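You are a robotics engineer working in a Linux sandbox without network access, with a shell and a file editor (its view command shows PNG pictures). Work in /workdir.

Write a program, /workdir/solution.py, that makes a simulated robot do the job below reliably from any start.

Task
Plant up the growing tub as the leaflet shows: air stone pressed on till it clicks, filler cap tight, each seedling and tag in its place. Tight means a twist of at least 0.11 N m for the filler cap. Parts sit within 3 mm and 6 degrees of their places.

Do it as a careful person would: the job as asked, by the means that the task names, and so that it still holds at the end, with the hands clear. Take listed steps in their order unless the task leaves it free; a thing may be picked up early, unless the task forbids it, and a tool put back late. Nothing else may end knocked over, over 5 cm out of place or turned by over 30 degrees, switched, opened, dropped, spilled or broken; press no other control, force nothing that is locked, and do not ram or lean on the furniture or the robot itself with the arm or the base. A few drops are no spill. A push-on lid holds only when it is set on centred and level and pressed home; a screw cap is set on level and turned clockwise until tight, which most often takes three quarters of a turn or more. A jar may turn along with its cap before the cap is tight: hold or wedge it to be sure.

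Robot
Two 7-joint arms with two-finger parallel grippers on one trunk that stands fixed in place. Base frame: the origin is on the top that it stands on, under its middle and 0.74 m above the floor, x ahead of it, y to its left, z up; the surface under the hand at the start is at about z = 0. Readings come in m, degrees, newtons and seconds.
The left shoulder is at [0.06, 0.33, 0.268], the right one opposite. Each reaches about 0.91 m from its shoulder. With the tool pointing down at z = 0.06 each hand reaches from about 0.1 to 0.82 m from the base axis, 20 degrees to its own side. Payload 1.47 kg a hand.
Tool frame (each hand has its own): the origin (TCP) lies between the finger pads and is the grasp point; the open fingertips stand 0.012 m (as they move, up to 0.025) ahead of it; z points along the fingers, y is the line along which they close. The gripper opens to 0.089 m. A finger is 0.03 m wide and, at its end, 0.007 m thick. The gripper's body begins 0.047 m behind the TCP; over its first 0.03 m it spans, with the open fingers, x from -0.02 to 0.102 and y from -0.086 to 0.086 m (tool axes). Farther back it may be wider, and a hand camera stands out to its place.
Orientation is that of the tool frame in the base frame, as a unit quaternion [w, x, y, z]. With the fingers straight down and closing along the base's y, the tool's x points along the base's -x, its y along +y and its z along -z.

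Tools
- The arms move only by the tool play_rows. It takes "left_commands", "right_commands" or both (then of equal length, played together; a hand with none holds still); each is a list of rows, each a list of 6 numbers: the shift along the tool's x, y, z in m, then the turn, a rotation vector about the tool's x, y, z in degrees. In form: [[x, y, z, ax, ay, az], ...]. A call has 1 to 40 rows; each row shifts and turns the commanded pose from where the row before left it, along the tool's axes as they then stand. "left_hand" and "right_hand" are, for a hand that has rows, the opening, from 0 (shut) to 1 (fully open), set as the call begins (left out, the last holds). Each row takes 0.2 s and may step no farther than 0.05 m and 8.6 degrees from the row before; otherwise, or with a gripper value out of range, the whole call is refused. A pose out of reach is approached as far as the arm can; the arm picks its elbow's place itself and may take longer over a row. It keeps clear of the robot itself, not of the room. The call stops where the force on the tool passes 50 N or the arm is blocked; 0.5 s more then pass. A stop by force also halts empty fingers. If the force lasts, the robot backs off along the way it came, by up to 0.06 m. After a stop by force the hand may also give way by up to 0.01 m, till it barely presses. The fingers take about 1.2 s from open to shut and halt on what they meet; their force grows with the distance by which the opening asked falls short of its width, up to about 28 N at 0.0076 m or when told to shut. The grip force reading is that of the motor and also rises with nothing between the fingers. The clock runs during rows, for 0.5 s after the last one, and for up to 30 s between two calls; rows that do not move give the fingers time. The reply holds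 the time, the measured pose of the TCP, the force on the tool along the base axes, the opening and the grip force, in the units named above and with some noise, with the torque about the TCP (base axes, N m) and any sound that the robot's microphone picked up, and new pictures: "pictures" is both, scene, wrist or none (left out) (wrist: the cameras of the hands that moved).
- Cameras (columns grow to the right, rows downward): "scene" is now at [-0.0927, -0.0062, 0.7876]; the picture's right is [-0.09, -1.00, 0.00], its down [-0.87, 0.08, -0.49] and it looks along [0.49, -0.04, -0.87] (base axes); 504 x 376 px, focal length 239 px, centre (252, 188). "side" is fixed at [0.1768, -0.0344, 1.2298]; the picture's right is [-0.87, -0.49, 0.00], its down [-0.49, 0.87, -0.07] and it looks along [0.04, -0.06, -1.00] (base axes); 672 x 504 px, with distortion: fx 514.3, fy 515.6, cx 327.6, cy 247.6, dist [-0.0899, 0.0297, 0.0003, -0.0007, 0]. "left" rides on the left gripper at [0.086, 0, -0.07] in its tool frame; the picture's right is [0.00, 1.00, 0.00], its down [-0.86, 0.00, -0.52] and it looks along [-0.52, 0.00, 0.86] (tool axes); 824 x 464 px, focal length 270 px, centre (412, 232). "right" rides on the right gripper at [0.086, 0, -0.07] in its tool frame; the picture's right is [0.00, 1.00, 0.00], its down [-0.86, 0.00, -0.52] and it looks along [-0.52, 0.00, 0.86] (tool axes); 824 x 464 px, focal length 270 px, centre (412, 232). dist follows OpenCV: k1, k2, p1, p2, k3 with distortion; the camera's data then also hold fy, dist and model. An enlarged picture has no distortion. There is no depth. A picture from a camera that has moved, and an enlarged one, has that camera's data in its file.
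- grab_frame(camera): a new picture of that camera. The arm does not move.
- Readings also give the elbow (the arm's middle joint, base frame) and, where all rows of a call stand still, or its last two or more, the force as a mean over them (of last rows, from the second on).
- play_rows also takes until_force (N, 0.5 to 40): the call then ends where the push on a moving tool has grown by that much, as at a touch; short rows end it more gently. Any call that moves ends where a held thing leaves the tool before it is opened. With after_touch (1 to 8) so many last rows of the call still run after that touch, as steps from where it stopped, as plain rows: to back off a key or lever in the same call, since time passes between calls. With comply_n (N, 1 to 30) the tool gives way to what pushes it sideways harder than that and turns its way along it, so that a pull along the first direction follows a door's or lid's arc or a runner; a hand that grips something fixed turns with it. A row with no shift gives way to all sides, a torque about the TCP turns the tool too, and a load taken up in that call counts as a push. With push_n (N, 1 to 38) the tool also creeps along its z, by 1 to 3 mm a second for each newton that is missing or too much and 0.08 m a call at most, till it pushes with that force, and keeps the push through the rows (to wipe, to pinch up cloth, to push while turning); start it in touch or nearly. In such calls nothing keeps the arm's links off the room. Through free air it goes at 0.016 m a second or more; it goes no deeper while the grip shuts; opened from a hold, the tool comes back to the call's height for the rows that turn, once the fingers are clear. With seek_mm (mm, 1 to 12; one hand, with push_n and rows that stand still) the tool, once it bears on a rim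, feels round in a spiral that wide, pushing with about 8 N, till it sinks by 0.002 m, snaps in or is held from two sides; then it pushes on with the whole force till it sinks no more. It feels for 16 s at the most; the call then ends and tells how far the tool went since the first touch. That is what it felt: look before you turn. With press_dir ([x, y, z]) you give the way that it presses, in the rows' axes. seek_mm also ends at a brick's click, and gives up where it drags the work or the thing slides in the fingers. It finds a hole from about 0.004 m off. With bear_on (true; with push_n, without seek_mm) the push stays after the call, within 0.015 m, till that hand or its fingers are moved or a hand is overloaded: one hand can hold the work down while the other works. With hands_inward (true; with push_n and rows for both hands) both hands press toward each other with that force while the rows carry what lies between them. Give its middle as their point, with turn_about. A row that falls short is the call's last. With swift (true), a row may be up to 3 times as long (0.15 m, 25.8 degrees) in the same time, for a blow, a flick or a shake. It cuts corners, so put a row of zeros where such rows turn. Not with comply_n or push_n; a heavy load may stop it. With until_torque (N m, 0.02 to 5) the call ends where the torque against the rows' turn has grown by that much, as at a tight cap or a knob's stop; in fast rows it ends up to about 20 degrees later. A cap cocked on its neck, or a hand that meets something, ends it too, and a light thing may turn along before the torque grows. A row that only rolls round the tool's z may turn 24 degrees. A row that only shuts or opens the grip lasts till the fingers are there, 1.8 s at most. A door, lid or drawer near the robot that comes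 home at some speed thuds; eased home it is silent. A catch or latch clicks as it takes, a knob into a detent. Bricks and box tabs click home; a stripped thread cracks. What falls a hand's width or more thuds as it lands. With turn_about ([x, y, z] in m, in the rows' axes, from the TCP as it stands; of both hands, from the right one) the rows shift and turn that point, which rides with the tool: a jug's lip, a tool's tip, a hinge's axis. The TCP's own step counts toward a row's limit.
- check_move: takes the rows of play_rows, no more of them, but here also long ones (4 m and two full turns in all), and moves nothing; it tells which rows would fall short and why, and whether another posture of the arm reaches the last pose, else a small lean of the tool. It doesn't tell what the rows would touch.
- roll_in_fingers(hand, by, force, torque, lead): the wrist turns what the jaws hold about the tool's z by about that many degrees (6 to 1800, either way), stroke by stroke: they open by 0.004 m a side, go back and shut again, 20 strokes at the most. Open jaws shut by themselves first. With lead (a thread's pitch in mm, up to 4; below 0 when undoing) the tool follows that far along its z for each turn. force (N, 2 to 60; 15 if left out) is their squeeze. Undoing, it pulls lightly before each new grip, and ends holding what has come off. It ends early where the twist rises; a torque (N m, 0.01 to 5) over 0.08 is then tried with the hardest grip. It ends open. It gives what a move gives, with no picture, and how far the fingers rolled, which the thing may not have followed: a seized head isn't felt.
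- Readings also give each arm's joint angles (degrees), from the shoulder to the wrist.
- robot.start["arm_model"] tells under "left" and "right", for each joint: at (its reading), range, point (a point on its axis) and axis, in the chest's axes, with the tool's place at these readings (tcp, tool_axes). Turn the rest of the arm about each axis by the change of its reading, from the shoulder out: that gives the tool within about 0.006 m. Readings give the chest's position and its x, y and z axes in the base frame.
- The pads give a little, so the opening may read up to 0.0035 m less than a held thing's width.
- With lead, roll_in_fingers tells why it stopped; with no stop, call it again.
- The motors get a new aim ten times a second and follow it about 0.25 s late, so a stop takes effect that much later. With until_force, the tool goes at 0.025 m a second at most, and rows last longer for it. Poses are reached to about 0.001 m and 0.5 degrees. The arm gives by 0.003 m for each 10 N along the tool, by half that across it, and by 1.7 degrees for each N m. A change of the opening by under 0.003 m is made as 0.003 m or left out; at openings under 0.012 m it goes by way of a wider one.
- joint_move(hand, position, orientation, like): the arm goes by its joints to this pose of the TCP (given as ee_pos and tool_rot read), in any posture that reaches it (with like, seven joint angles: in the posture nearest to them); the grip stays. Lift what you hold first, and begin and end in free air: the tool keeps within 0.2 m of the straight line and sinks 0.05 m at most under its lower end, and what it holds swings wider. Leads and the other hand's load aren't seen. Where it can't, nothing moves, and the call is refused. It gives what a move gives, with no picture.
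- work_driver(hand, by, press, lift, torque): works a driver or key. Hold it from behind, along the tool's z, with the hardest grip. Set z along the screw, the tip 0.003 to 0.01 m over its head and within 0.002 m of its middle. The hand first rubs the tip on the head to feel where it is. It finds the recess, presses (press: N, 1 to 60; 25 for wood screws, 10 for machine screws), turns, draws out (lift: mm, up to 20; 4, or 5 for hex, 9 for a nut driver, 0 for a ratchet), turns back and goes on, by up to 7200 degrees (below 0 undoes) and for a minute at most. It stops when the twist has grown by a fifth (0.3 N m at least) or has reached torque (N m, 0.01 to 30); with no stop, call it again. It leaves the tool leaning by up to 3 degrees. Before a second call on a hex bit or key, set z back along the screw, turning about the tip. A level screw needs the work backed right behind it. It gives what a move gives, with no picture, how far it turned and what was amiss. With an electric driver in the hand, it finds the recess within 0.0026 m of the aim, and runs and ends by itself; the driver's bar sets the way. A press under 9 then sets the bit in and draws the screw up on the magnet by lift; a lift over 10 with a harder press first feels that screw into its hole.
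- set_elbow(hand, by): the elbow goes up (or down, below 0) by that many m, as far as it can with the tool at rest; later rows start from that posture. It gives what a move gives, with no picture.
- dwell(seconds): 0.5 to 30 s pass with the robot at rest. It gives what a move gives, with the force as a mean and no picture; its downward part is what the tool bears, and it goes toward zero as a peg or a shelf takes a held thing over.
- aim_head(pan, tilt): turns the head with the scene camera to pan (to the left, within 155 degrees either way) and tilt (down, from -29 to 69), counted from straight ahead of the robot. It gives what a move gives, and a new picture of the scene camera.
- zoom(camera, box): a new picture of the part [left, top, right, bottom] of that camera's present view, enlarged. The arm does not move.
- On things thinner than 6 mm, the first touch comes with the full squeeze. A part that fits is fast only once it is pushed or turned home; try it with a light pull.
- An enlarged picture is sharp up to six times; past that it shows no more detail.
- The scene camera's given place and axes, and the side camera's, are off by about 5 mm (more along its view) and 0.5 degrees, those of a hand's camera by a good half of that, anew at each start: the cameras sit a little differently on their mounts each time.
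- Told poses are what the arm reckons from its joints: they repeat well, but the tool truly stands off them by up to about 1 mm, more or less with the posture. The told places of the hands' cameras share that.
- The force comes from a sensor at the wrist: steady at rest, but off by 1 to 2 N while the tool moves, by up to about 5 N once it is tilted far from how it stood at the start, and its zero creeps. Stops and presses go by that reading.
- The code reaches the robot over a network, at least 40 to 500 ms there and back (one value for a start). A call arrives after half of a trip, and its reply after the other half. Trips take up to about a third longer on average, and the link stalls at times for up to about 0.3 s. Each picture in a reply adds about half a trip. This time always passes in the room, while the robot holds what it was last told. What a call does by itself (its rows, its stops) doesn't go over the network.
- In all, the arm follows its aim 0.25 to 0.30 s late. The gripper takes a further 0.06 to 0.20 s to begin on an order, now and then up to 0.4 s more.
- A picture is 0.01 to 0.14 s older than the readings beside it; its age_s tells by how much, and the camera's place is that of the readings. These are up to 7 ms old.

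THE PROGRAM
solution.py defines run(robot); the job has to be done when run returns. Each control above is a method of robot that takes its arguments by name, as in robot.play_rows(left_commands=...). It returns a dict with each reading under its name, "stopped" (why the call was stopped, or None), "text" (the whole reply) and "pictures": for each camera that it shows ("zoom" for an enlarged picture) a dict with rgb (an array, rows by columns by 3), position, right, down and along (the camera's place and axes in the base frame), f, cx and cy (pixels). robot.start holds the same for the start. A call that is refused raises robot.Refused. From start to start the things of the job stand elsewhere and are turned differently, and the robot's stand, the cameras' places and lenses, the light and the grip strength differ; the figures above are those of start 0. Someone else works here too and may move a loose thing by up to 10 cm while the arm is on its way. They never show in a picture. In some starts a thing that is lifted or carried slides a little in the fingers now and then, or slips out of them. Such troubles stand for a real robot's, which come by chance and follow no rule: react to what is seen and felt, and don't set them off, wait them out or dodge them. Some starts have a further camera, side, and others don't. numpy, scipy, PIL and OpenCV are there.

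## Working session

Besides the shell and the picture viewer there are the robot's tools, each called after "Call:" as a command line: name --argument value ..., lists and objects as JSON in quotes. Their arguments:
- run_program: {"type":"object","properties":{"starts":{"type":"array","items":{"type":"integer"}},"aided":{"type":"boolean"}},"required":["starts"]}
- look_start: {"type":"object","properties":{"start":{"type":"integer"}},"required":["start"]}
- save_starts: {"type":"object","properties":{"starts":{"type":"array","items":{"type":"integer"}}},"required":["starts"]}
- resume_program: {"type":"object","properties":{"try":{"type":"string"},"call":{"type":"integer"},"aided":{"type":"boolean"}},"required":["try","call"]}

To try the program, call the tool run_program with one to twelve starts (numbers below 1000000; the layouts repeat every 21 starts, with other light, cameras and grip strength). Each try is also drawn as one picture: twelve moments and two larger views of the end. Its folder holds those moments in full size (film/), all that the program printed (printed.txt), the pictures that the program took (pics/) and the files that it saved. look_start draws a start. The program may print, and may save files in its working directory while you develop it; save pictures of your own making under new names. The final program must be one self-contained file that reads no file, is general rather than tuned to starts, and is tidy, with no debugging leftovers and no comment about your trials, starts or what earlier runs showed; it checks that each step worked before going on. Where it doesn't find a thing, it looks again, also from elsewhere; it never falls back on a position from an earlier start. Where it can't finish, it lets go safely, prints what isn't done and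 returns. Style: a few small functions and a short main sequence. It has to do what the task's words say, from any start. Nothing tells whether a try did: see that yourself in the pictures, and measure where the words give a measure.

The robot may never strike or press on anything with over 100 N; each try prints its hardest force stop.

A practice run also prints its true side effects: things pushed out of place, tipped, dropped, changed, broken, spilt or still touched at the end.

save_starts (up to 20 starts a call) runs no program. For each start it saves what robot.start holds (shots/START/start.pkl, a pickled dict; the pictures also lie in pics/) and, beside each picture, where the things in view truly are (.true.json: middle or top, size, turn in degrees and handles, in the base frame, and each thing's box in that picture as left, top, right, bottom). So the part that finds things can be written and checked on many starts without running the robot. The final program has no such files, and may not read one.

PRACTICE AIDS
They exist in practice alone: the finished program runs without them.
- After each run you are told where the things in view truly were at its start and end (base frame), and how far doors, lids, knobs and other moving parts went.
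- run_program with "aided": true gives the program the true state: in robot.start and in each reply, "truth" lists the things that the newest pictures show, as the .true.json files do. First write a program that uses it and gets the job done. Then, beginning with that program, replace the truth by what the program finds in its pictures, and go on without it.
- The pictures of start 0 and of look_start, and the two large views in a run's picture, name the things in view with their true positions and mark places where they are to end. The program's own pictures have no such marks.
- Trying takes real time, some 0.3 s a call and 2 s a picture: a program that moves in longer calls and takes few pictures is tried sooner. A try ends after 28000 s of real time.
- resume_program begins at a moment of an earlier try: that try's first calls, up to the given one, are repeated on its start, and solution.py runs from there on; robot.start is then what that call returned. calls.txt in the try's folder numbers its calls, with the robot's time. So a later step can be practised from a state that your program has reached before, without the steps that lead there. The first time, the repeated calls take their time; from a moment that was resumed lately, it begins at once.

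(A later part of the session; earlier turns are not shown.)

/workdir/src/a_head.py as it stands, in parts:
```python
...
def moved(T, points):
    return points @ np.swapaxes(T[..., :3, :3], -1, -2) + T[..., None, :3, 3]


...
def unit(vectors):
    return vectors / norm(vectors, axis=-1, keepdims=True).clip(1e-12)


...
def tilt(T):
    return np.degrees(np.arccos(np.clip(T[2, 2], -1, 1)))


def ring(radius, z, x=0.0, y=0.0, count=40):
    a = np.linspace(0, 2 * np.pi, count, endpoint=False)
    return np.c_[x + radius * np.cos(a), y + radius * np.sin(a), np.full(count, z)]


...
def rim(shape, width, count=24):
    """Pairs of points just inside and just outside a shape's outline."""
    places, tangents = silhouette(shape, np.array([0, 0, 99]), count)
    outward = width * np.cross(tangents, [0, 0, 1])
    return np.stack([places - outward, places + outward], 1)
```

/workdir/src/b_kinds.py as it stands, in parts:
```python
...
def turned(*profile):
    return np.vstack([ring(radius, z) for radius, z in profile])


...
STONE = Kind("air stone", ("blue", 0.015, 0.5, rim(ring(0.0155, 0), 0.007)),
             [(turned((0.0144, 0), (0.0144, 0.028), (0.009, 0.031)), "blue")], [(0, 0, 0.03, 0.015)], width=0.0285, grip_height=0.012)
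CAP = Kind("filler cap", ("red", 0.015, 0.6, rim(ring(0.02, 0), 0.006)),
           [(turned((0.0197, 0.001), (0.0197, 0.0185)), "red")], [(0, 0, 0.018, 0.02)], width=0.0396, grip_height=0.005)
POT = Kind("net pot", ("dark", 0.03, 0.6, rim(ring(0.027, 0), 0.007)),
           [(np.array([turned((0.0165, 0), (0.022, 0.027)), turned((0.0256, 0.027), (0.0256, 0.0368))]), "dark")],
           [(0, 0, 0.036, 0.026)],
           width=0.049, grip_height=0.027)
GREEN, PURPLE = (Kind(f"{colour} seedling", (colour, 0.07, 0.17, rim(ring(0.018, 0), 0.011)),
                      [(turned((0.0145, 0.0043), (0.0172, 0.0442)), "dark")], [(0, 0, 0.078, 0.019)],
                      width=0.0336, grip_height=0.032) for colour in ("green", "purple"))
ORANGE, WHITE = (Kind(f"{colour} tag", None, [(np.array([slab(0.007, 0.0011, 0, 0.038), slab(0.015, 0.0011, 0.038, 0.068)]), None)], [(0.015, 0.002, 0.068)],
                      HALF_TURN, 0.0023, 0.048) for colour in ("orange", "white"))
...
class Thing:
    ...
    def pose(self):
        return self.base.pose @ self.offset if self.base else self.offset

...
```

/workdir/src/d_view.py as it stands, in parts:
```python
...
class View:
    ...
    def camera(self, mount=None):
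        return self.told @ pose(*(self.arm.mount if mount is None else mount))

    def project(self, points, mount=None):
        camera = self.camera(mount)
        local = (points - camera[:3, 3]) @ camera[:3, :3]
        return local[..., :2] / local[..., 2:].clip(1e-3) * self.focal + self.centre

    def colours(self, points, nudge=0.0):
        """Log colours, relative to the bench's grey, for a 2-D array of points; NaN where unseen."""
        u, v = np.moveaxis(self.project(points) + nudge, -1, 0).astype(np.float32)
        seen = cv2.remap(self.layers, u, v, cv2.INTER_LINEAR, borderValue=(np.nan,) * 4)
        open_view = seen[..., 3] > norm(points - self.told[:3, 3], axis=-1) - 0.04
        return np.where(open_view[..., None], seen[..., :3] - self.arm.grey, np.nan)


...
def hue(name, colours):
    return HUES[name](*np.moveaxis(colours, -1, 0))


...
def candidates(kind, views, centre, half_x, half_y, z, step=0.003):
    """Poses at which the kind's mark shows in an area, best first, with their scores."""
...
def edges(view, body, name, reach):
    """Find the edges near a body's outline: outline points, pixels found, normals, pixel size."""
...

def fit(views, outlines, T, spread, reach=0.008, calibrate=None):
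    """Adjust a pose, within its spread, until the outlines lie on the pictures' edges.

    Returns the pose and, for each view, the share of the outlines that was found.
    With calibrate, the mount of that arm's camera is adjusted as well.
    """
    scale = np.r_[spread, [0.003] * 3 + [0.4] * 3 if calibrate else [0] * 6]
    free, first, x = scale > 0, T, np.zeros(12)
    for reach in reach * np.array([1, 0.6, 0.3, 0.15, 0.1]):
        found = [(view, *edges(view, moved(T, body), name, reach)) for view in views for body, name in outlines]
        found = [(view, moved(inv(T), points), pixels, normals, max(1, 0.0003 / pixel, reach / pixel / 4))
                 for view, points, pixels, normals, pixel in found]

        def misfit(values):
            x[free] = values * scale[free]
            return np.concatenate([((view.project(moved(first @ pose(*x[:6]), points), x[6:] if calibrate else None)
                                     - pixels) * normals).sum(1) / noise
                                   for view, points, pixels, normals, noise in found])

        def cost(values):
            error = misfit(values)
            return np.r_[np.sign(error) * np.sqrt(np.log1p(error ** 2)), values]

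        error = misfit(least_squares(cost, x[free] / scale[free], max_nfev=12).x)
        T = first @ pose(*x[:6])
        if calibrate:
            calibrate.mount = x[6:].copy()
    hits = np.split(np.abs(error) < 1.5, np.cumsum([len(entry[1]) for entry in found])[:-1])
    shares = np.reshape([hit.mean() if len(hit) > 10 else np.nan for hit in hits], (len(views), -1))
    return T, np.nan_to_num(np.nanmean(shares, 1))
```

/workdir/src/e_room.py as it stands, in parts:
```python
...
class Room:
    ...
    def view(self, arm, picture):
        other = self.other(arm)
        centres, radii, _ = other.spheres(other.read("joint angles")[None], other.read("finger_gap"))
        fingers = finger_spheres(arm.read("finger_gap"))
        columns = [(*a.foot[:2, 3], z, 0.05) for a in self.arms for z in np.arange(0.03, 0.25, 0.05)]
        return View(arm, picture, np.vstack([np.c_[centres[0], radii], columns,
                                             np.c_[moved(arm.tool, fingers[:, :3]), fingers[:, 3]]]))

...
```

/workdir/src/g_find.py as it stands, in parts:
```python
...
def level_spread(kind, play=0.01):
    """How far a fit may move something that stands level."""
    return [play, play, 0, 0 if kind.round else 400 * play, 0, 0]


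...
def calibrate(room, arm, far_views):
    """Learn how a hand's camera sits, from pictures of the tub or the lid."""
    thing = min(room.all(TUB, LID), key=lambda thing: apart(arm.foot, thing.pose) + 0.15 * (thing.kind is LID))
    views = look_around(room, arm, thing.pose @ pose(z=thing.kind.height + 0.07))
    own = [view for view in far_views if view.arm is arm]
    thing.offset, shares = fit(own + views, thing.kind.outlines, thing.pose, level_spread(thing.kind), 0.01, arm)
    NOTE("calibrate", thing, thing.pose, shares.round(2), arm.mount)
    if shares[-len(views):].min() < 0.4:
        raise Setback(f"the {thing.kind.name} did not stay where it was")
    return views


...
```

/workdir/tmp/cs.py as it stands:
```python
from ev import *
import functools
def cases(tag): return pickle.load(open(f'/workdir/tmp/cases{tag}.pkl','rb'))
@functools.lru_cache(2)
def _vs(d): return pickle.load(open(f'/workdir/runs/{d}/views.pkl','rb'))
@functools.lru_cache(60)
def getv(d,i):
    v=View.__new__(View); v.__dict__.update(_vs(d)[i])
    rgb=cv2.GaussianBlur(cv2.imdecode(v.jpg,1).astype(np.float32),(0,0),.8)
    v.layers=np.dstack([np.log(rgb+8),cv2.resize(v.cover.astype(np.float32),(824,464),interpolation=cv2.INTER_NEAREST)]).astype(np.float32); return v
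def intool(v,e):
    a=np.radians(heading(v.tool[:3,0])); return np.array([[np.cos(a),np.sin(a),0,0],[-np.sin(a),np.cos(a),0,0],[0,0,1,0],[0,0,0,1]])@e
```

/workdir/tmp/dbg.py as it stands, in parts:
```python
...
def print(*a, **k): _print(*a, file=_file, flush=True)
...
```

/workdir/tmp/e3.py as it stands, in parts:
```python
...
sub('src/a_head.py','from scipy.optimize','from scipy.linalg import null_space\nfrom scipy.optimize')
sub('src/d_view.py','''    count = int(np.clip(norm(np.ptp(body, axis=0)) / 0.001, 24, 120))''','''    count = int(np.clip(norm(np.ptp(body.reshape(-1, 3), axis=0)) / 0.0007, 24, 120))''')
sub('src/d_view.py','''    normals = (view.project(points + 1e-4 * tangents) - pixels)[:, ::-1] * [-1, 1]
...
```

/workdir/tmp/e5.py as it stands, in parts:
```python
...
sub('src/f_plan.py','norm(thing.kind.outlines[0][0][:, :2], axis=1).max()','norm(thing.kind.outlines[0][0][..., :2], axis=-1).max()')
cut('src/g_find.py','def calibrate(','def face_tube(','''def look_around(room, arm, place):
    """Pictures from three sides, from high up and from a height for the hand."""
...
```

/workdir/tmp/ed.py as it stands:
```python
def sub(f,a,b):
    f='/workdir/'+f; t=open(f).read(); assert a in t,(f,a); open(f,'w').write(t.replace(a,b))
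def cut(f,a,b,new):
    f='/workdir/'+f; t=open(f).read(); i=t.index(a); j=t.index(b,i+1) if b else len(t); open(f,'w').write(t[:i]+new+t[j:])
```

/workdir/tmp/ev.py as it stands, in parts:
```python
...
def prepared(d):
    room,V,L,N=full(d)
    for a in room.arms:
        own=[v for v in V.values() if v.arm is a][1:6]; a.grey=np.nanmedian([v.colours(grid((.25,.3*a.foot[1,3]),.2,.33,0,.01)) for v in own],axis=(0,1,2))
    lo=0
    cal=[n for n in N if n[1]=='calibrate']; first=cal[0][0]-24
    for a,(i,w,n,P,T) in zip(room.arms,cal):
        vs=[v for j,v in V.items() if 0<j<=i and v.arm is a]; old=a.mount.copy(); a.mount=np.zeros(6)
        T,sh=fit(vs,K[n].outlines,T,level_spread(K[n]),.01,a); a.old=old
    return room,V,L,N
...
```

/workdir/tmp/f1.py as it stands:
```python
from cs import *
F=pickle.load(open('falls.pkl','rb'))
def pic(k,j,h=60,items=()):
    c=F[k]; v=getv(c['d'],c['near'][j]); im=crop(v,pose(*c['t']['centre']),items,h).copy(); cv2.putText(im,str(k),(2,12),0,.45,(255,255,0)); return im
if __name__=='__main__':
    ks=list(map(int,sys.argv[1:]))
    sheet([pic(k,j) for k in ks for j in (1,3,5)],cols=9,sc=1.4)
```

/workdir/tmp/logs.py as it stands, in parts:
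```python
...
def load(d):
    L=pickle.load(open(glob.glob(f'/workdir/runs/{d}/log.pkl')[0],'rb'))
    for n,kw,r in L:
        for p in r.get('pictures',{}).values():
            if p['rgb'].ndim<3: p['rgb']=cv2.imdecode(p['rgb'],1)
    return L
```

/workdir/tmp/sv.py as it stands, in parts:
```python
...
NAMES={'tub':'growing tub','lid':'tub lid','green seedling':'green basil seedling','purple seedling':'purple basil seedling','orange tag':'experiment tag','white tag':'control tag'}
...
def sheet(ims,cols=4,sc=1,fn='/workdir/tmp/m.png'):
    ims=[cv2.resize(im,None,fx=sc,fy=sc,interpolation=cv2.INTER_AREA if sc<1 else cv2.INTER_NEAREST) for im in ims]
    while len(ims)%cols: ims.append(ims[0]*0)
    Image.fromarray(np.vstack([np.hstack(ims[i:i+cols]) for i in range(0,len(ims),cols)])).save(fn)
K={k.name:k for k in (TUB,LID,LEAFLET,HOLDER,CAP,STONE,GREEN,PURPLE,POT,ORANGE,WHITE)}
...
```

View /workdir/tmp/m.png

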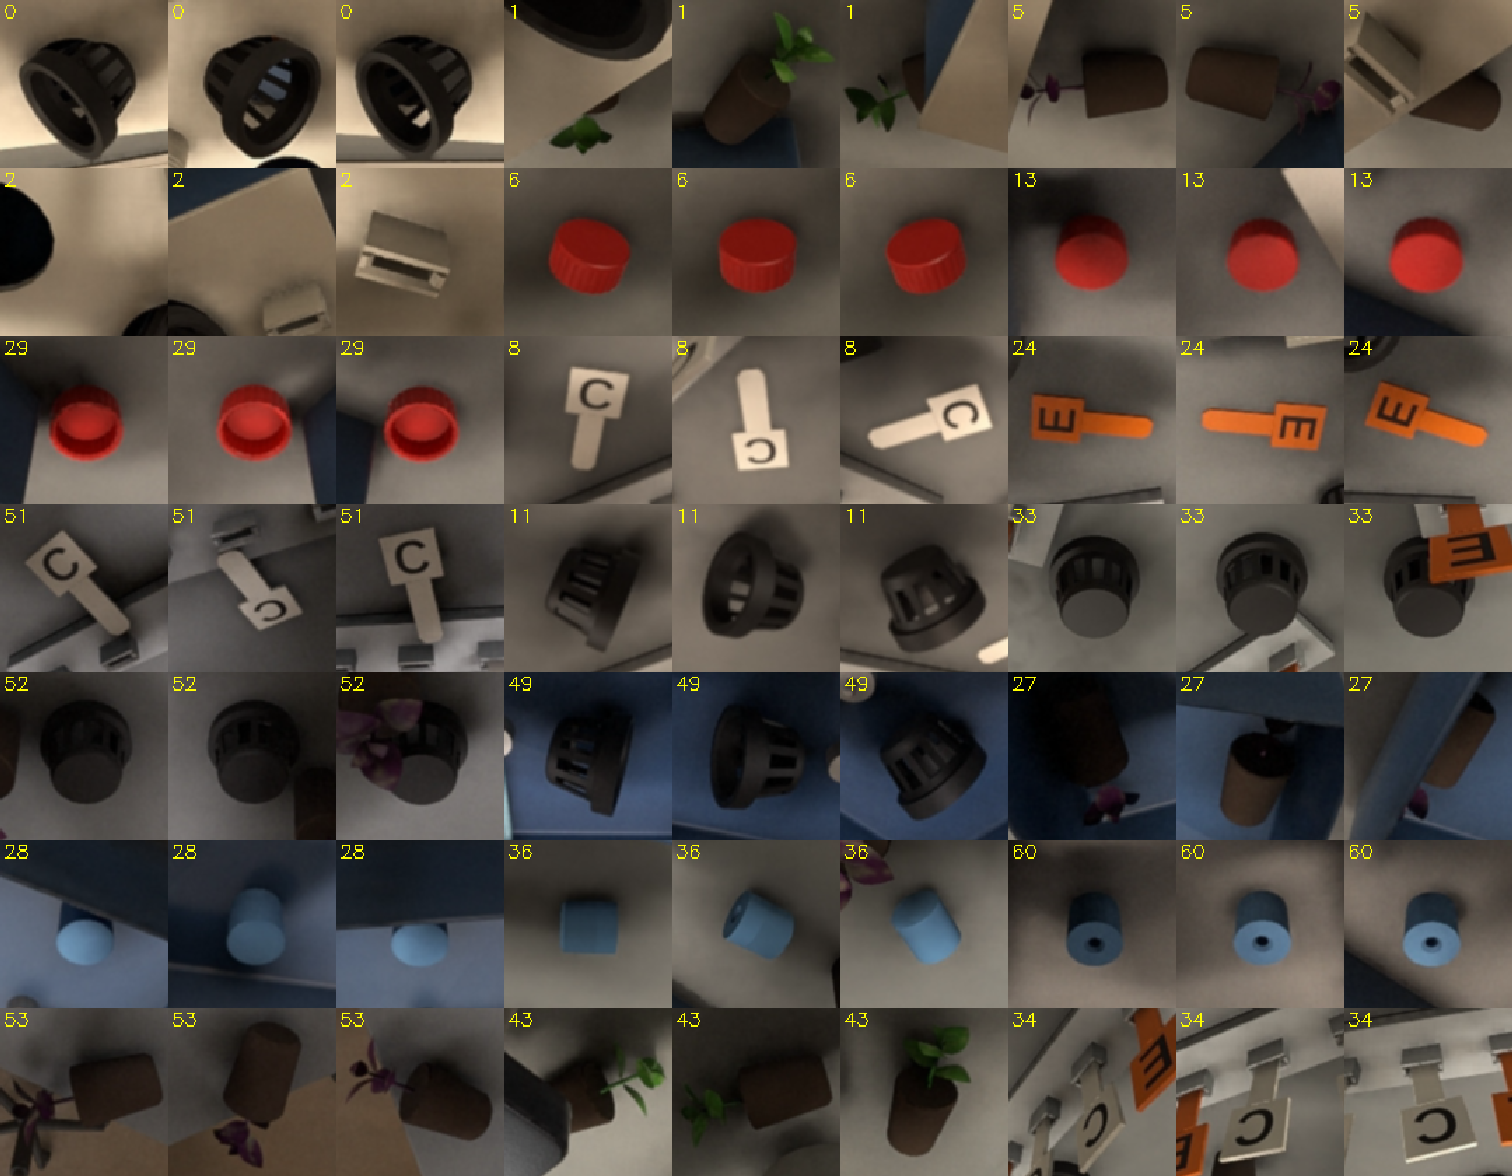

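```bash
cd /workdir/tmp; rm -rf src022; cp -r ../src src022; python3 - <<'E'
from ed import *
cut('src/d_view.py','def fit(','    scale = np.r_','''def fit(views, outlines, T, spread, reach=0.008, axes=None, calibrate=None):
    """Adjust a pose, within its spread along some axes, until the outlines lie on the pictures' edges.

    Returns the pose and, for each view, the share of the outlines that was found.
    With calibrate, the mount of that arm's camera is adjusted as well.
    """
    if axes is None:
        axes = pose(*moved(T, outlines[0][0]).reshape(-1, 3).mean(0))
''')
sub('src/d_view.py','free, first, x = scale > 0, T, np.zeros(12)','free, first, x = scale > 0, inv(axes) @ T, np.zeros(12)')
sub('src/d_view.py','view.project(moved(first @ pose(*x[:6]), points), x[6:] if calibrate else None)\n                                     - pixels)','view.project(moved(T, points), x[6:] if calibrate else None) - pixels)')
sub('src/d_view.py','            x[free] = values * scale[free]\n','            x[free] = values * scale[free]\n            T = axes @ pose(*x[:6]) @ first\n')
sub('src/d_view.py','        T = first @ pose(*x[:6])\n','        T = axes @ pose(*x[:6]) @ first\n')
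sub('src/g_find.py','level_spread(thing.kind), 0.01, arm)','level_spread(thing.kind), 0.01, calibrate=arm)')
sub('tmp/ev.py','level_spread(K[n]),.01,a)','level_spread(K[n]),.01,calibrate=a)')
E
cat > f2.py <<'E'
from f1 import *
np.set_printoptions(precision=2,suppress=True,linewidth=200)
RN={v:k for k,v in NAMES.items()}
TIPS={STONE:(0,90,180),CAP:(0,90,180),POT:(0,74,180),GREEN:(0,86),PURPLE:(0,86),ORANGE:(90,),WHITE:(90,)}
BODY={STONE:('blue',.5),CAP:('red',.6),POT:('dark',.6),GREEN:('dark',.4),PURPLE:('dark',.4),ORANGE:('red',.5),WHITE:('bright',.3)}
def resting(kind):
    for angle in TIPS[kind]:
        tip=pose(pitch=angle)@pose(yaw=0 if kind.round else 90)
        body=moved(tip,kind.outlines[0][0]); P=body.reshape(-1,3)
        shift=pose(*-np.r_[P.mean(0)[:2],P[:,2].min()]); body=moved(shift,body)
        yield replace(kind,mark=(BODY[kind][0],body[...,2].mean(),BODY[kind][1],rim(body,.005)),yaws=range(0,360,15) if angle%180 else (0,)),shift@tip
def kindof(c): return K[RN.get(c['t']['name'],c['t']['name'])]
def hyps(kind,views,place,z,half=.04,step=.002):
    out=[]
    for k,frame in resting(kind):
        for sc,T in candidates(k,views,place,half,half,z,step)[:2]:
            for turn in ((0,) if k.round else (0,180)): out.append((sc,T@pose(yaw=turn)@frame))
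    return out
def centre(kind,T): return (T@[0,0,kind.height/2,1])[:3]
if __name__=='__main__':
  R={}
  for k in list(map(int,sys.argv[1:])) or range(len(F)):
    c=F[k]; t=c['t']; kind=kindof(c)
    if not c['near'] or t['centre'][2]==.046: continue
    V=[getv(c['d'],i) for i in c['near']]; z=.089 if t['centre'][2]>.07 else 0; t0=time.time(); res=[]
    for sc,T in hyps(kind,V,t['centre'][:2],z):
        T2,sh=fit(V,kind.outlines,T,[.008,.008,0,12,0,0],.008)
        T3,sh3=fit(V,kind.outlines,T2,[.005,.005,.005,10,10,10],.008)
        res.append((sc,T2,sh,T3,sh3))
    R[k]=res
    print(k,kind.name[:6],t['tilt'],'%.0fs'%(time.time()-t0),' | '.join(f"{sc:.2f} t{tilt(T):.0f} e{norm(centre(kind,T)-t['centre'])*1e3:.0f} s{sh.mean():.2f}>t{tilt(T3):.0f} e{norm(centre(kind,T3)-t['centre'])*1e3:.0f} s{sh3.mean():.2f}" for sc,T,sh,T3,sh3 in sorted(res,key=lambda r:-r[2].mean())[:3]),flush=True)
  pickle.dump(R,open('f2.pkl','wb'))
E
timeout 570 python3 f2.py
```

```text
0 net po 43 2s 0.90 t180 e12 s0.47>t174 e13 s0.55 | 0.87 t74 e16 s0.38>t42 e1 s0.80 | 0.87 t74 e15 s0.31>t64 e10 s0.41
1 green  86 1s 0.65 t86 e1 s0.47>t86 e1 s0.47 | 0.65 t86 e28 s0.36>t91 e29 s0.38 | 0.67 t86 e3 s0.30>t75 e5 s0.31
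2 orange 90 0s 
5 purple 86 1s 0.82 t86 e0 s0.74>t80 e2 s0.72 | 0.82 t86 e29 s0.42>t108 e29 s0.68 | 0.55 t86 e3 s0.35>t80 e2 s0.36
6 filler 90 1s 0.59 t90 e1 s1.00>t90 e2 s1.00 | 0.59 t90 e1 s1.00>t90 e1 s1.00 | 0.94 t0 e15 s0.58>t12 e2 s0.75
7 green  86 2s 0.78 t86 e1 s0.85>t85 e1 s0.86 | 0.78 t86 e28 s0.57>t103 e29 s0.71 | 0.64 t86 e2 s0.42>t84 e2 s0.43
8 white  90 1s 0.77 t90 e1 s0.89>t90 e2 s0.89 | 0.77 t90 e2 s0.42>t91 e2 s0.43 | 0.53 t90 e35 s0.29>t97 e35 s0.30
9 net po 0 2s 0.85 t0 e1 s0.93>t1 e1 s0.93 | 0.76 t74 e6 s0.61>t81 e8 s0.70 | 0.76 t74 e8 s0.56>t67 e10 s0.66
10 purple 86 1s 0.52 t86 e15 s0.40>t96 e18 s0.41 | 0.52 t86 e21 s0.37>t83 e23 s0.42 | 0.51 t0 e22 s0.30>t29 e25 s0.38
11 net po 74 2s 0.82 t74 e0 s0.96>t74 e0 s0.96 | 0.88 t0 e5 s0.43>t10 e10 s0.54 | 0.87 t180 e5 s0.43>t171 e8 s0.47
13 filler 0 1s 0.99 t0 e1 s1.00>t0 e1 s1.00 | 0.99 t180 e1 s1.00>t180 e2 s1.00 | 0.58 t90 e13 s0.40>t53 e2 s0.85
17 net po 0 2s 0.84 t0 e1 s0.78>t5 e5 s0.79 | 0.54 t0 e2 s0.73>t5 e5 s0.81 | 0.74 t74 e8 s0.56>t59 e9 s0.67
20 filler 0 1s 0.97 t0 e1 s1.00>t1 e2 s1.00 | 0.97 t180 e1 s1.00>t179 e1 s1.00 | 0.60 t90 e11 s0.34>t57 e1 s0.80
21 net po 0 2s 0.87 t0 e1 s0.87>t4 e7 s0.70 | 0.73 t74 e8 s0.51>t72 e9 s0.55 | 0.73 t74 e6 s0.51>t78 e9 s0.56
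22 net po 0 2s 0.90 t0 e2 s0.91>t1 e2 s0.88 | 0.57 t0 e2 s0.89>t1 e2 s0.88 | 0.76 t74 e7 s0.57>t67 e9 s0.64
23 green  86 1s 0.72 t86 e2 s0.82>t85 e2 s0.86 | 0.72 t86 e28 s0.55>t100 e29 s0.62 | 0.69 t86 e2 s0.43>t68 e2 s0.46
24 orange 90 1s 0.73 t90 e2 s0.89>t90 e2 s0.92 | 0.73 t90 e4 s0.54>t99 e3 s0.59 | 0.55 t90 e31 s0.51>t91 e31 s0.54
26 net po 74 2s 0.86 t74 e1 s0.95>t74 e1 s0.94 | 0.92 t180 e3 s0.51>t160 e8 s0.51 | 0.86 t74 e11 s0.37>t90 e10 s0.48
27 purple 86 1s 0.72 t86 e7 s0.46>t86 e3 s0.65 | 0.72 t86 e32 s0.46>t98 e30 s0.58 | 0.44 t0 e31 s0.38>t11 e27 s0.50
28 air st 0 1s 0.32 t180 e5 s0.60>t179 e1 s0.72 | 0.38 t0 e7 s0.55>t2 e2 s0.71 | 0.30 t90 e7 s0.36>t97 e2 s0.52
29 filler 180 1s 0.96 t0 e1 s0.92>t18 e1 s0.95 | 0.96 t180 e1 s0.92>t162 e1 s0.96 | 0.59 t90 e12 s0.50>t75 e2 s0.81
30 net po 74 2s 0.96 t74 e0 s0.95>t74 e1 s0.95 | 0.92 t0 e5 s0.43>t3 e7 s0.42 | 0.96 t74 e12 s0.42>t66 e9 s0.43
31 green  86 1s 0.67 t86 e8 s0.40>t79 e5 s0.40 | 0.72 t86 e12 s0.34>t81 e9 s0.35 | 0.72 t86 e26 s0.33>t118 e24 s0.40
33 net po 180 2s 0.86 t180 e1 s0.90>t180 e2 s0.92 | 0.74 t74 e4 s0.44>t70 e9 s0.52 | 0.88 t0 e8 s0.34>t5 e12 s0.47
35 purple 0 1s 0.88 t0 e4 s0.77>t0 e1 s0.91 | 0.82 t86 e27 s0.43>t71 e13 s0.43 | 0.49 t86 e31 s0.38>t85 e27 s0.43
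36 air st 90 1s 0.83 t90 e1 s1.00>t89 e1 s1.00 | 0.83 t90 e1 s0.96>t89 e1 s0.99 | 0.74 t180 e2 s0.49>t161 e1 s0.60
37 filler 0 1s 0.57 t90 e5 s0.58>t87 e2 s0.63 | 0.57 t90 e5 s0.57>t93 e3 s0.63 | 0.56 t90 e5 s0.53>t87 e2 s0.61
41 purple 0 2s 0.78 t0 e4 s0.79>t1 e1 s0.89 | 0.62 t0 e4 s0.79>t1 e1 s0.89 | 0.78 t86 e32 s0.45>t93 e32 s0.49
42 orange 90 1s 0.69 t90 e2 s0.69>t89 e3 s0.70 | 0.69 t90 e3 s0.43>t87 e4 s0.45 | 0.54 t90 e30 s0.39>t88 e30 s0.40
43 green  86 1s 0.84 t86 e1 s0.78>t85 e2 s0.79 | 0.84 t86 e26 s0.50>t105 e27 s0.66 | 0.72 t86 e5 s0.42>t78 e5 s0.49
44 net po 0 2s 0.84 t0 e2 s0.97>t9 e4 s0.83 | 0.75 t74 e6 s0.58>t68 e9 s0.62 | 0.83 t180 e5 s0.57>t171 e12 s0.71
45 orange 90 1s 0.74 t90 e1 s0.85>t90 e1 s0.83 | 0.74 t90 e3 s0.62>t96 e5 s0.64 | 0.49 t90 e24 s0.51>t91 e24 s0.52
46 purple 86 1s 0.69 t86 e3 s0.77>t84 e3 s0.81 | 0.69 t86 e30 s0.58>t95 e30 s0.62 | 0.61 t86 e2 s0.43>t69 e2 s0.46
48 filler 0 1s 0.93 t0 e2 s1.00>t1 e1 s1.00 | 0.94 t180 e2 s1.00>t179 e3 s1.00 | 0.57 t90 e13 s0.55>t121 e2 s0.93
49 net po 74 2s 0.75 t74 e6 s0.59>t74 e1 s0.88 | 0.88 t180 e10 s0.47>t174 e4 s0.54 | 0.85 t0 e11 s0.45>t17 e13 s0.50
50 green  86 1s 0.79 t86 e1 s0.86>t87 e1 s0.87 | 0.79 t86 e29 s0.57>t96 e29 s0.65 | 0.71 t86 e0 s0.43>t68 e3 s0.43
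51 white  103 1s 0.72 t90 e8 s0.71>t104 e1 s0.87 | 0.72 t90 e8 s0.50>t93 e7 s0.55 | 0.59 t90 e27 s0.45>t100 e21 s0.62
52 net po 180 2s 0.77 t180 e1 s0.89>t179 e1 s0.88 | 0.77 t74 e5 s0.42>t75 e7 s0.46 | 0.77 t74 e7 s0.33>t93 e8 s0.58
53 purple 86 1s 0.77 t86 e1 s0.79>t86 e1 s0.81 | 0.77 t86 e29 s0.53>t97 e29 s0.59 | 0.66 t0 e30 s0.32>t12 e33 s0.40
54 orange 90 1s 0.77 t90 e1 s0.85>t92 e1 s0.84 | 0.77 t90 e5 s0.53>t86 e5 s0.53 | 0.52 t90 e38 s0.49>t91 e42 s0.56
55 filler 0 1s 0.90 t0 e1 s1.00>t0 e1 s1.00 | 0.90 t180 e1 s1.00>t179 e1 s1.00 | 0.53 t90 e13 s0.43>t117 e1 s0.79
57 white  90 1s 0.76 t90 e2 s0.82>t94 e3 s0.89 | 0.56 t90 e27 s0.58>t86 e28 s0.64 | 0.76 t90 e7 s0.46>t73 e6 s0.50
58 net po 0 2s 0.48 t0 e0 s0.87>t3 e7 s0.73 | 0.93 t0 e0 s0.86>t3 e7 s0.73 | 0.76 t74 e7 s0.57>t76 e8 s0.62
59 purple 0 1s 0.96 t0 e4 s0.80>t1 e2 s0.92 | 0.85 t86 e31 s0.44>t86 e28 s0.47 | 0.85 t86 e23 s0.42>t93 e22 s0.49
60 air st 180 1s 0.88 t180 e1 s1.00>t180 e1 s1.00 | 0.95 t0 e1 s0.88>t0 e3 s1.00 | 0.75 t90 e1 s0.56>t98 e2 s0.68
61 filler 0 1s 0.94 t0 e1 s1.00>t1 e1 s1.00 | 0.93 t180 e1 s1.00>t179 e1 s1.00 | 0.54 t90 e12 s0.40>t131 e2 s0.93
```

```bash
cd /workdir/tmp; python3 - <<'E'
from f1 import *
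sheet([pic(k,j,90) for k in (10,31,37,28,1) for j in range(6)],cols=6,sc=1.2)
E
```

```text
(no output)
```

View /workdir/tmp/m.png

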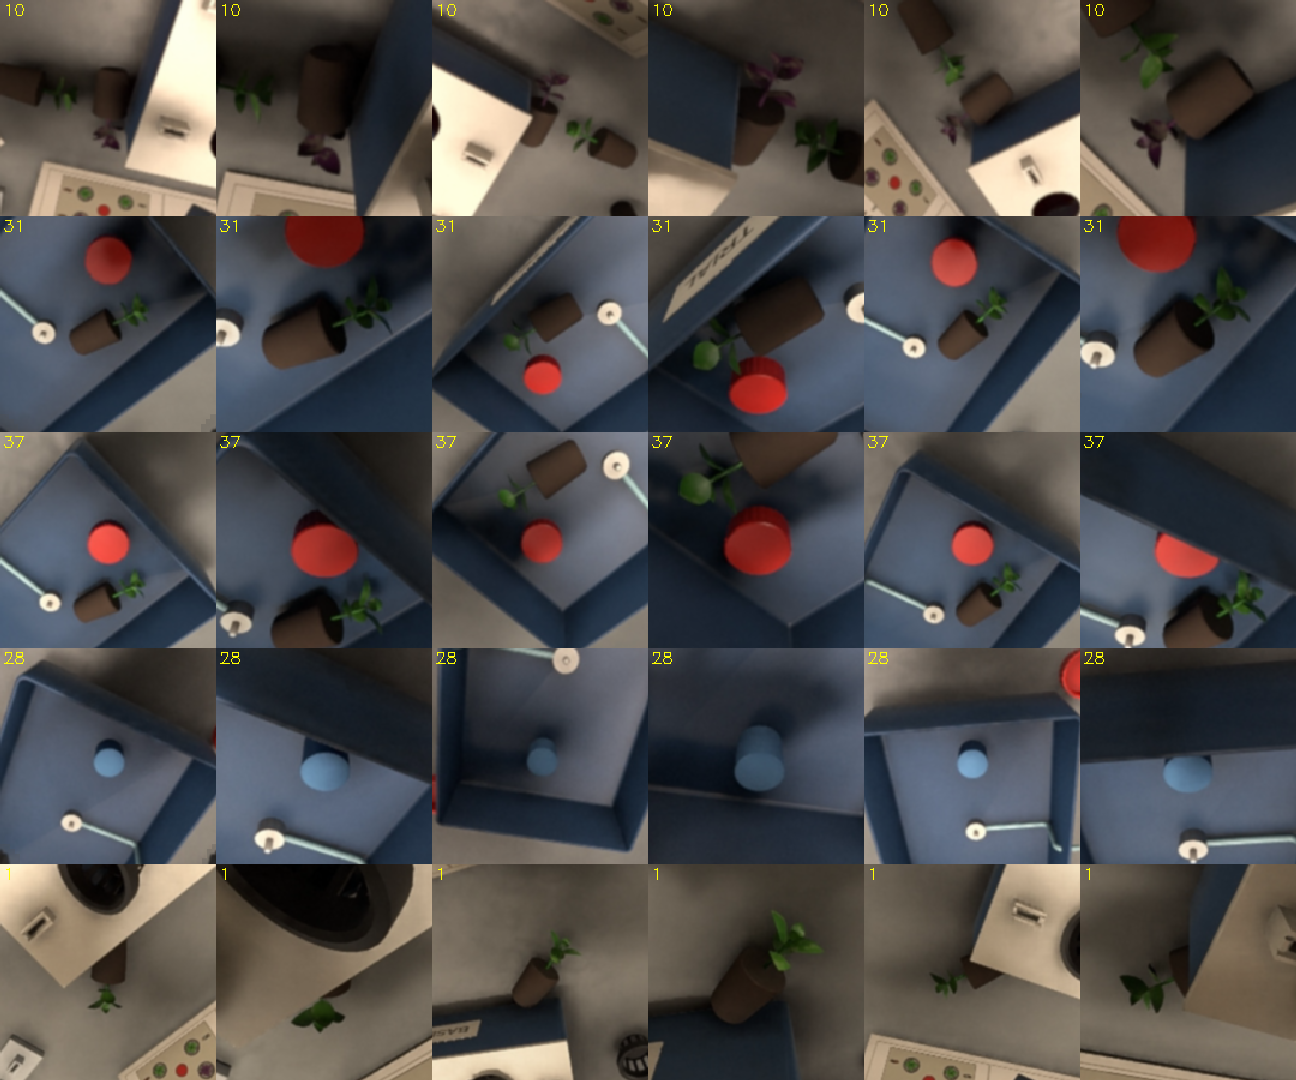

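```bash
cd /workdir/tmp; cat > f3.py <<'E'
from f2 import *
R=pickle.load(open('f2.pkl','rb'))
def sign(view,T,name,inner,outer):
    a,b=(hue(name,view.colours(moved(T,P)[None]))[0] for P in (inner,outer)); return a,b
for k,res in R.items():
    c=F[k]; kind=kindof(c); t=c['t']
    if kind in(POT,ORANGE,WHITE) or not res: continue
    V=[getv(c['d'],i) for i in c['near']]; out=[]
    for sc,T,sh,T3,sh3 in sorted(res,key=lambda r:-r[2].mean())[:2]:
        if k in(28,37,35,41,59): T=T3
        vals=[]
        for v in V:
            u=unit((inv(T)@v.camera())[:3,3])[2]
            if kind is STONE:
                a,b=sign(v,T,'dark',ring(.002,0),ring(.009,0)); vals.append(a.mean()-b.mean() if u<-.3 else np.nan)
            elif kind is CAP:
                a,b=sign(v,T,'dark',ring(.014,0.001),ring(.018,0.001)); vals.append(np.percentile(a-b,80) if u<-.3 else np.nan)
            else:
                a,b=sign(v,T,kind.mark[0],turned((.009,.066),(.009,.074)),ring(.005,.02)); vals.append(np.percentile(a,80)-b.mean())
        out.append(f't{tilt(T):.0f} '+str(np.array(vals)))
    print(k,kind.name[:6],t['tilt'],*out)
E
python3 f3.py
```

```text
1 green  86 t86 [0.5  0.5  0.57 0.73 0.39 0.5 ] t86 [0.16 0.08 0.01 0.04 0.14 0.05]
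5 purple 86 t86 [0.22 0.21 0.43 0.52 0.11 0.06] t86 [0.15 0.17 0.14 0.18 0.12 0.14]
6 filler 90 t90 [0.12 0.11 0.13 0.13 0.13 0.12] t90 [nan nan nan nan nan nan]
7 green  86 t86 [0.63 0.58 0.53 0.61 0.57 0.63] t86 [0.2  0.23 0.19 0.19 0.18 0.18]
10 purple 86 t86 [-0.02  0.   -0.04 -0.15  0.04  0.07] t86 [ 0.1   0.01  0.05 -0.05  0.01 -0.09]
13 filler 0 t0 [nan nan nan nan nan nan] t180 [0.15 0.07 0.03 0.02 0.04 0.04]
20 filler 0 t0 [nan nan nan nan nan nan] t180 [0.16 0.05 0.16 0.09 0.09 0.11]
23 green  86 t86 [0.51 0.54 0.64 0.61 0.55 0.62] t86 [0.19 0.23 0.19 0.19 0.19 0.16]
27 purple 86 t86 [0.59 0.5  0.57 0.02 0.51 0.23] t86 [ 0.08  0.03 -0.03 -0.12  0.02  0.  ]
28 air st 0 t179 [-0.02 -0.06 -0.03 -0.02 -0.04 -0.01] t2 [nan nan nan nan nan nan]
29 filler 180 t0 [nan nan nan nan nan nan] t180 [1.18 1.13 0.84 0.92 1.21 1.09]
31 green  86 t86 [-0.42 -0.28 -0.31 -0.33 -0.51 -0.5 ] t86 [ 0.    0.04 -0.01 -0.1  -0.01 -0.  ]
35 purple 0 t0 [0.36 0.52 0.59 0.6  0.34 0.59] t71 [ 0.03  0.47  0.04  0.12 -0.4   0.09]
36 air st 90 t90 [nan nan nan nan nan nan] t90 [ nan  nan  nan  nan  nan 0.06]
37 filler 0 t87 [ nan 0.02  nan  nan 0.   0.02] t93 [ nan  nan 0.06 0.08  nan  nan]
41 purple 0 t1 [0.3  0.35 0.54 0.5  0.5  0.49 0.46 0.43] t1 [0.3  0.35 0.54 0.5  0.5  0.49 0.46 0.43]
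43 green  86 t86 [0.59 0.43 0.58 0.65 0.59 0.66] t86 [0.21 0.13 0.23 0.24 0.22 0.19]
46 purple 86 t86 [0.4  0.47 0.41 0.46 0.53 0.46] t86 [0.13 0.2  0.15 0.18 0.13 0.15]
48 filler 0 t0 [nan nan nan nan nan nan] t180 [0.08 0.05 0.04 0.04 0.05 0.05]
50 green  86 t86 [0.63 0.7  0.5  0.69 0.39 0.62] t86 [0.19 0.15 0.2  0.21 0.21 0.23]
53 purple 86 t86 [0.25 0.3  0.31 0.54 0.36 0.43] t86 [0.14 0.15 0.16 0.2  0.15 0.2 ]
55 filler 0 t0 [nan nan nan nan nan nan] t180 [ 0.06  0.07 -0.02  0.04  0.    0.02]
59 purple 0 t1 [0.45 0.45 0.45 0.55 0.35 0.63] t86 [ 0.03  0.1   0.05  0.23 -0.2   0.45]
60 air st 180 t180 [1.29 1.15 0.85 1.1  0.87 0.99] t0 [nan nan nan nan nan nan]
61 filler 0 t0 [nan nan nan nan nan nan] t180 [ 0.04  0.04  0.01  0.02 -0.02  0.02]
```

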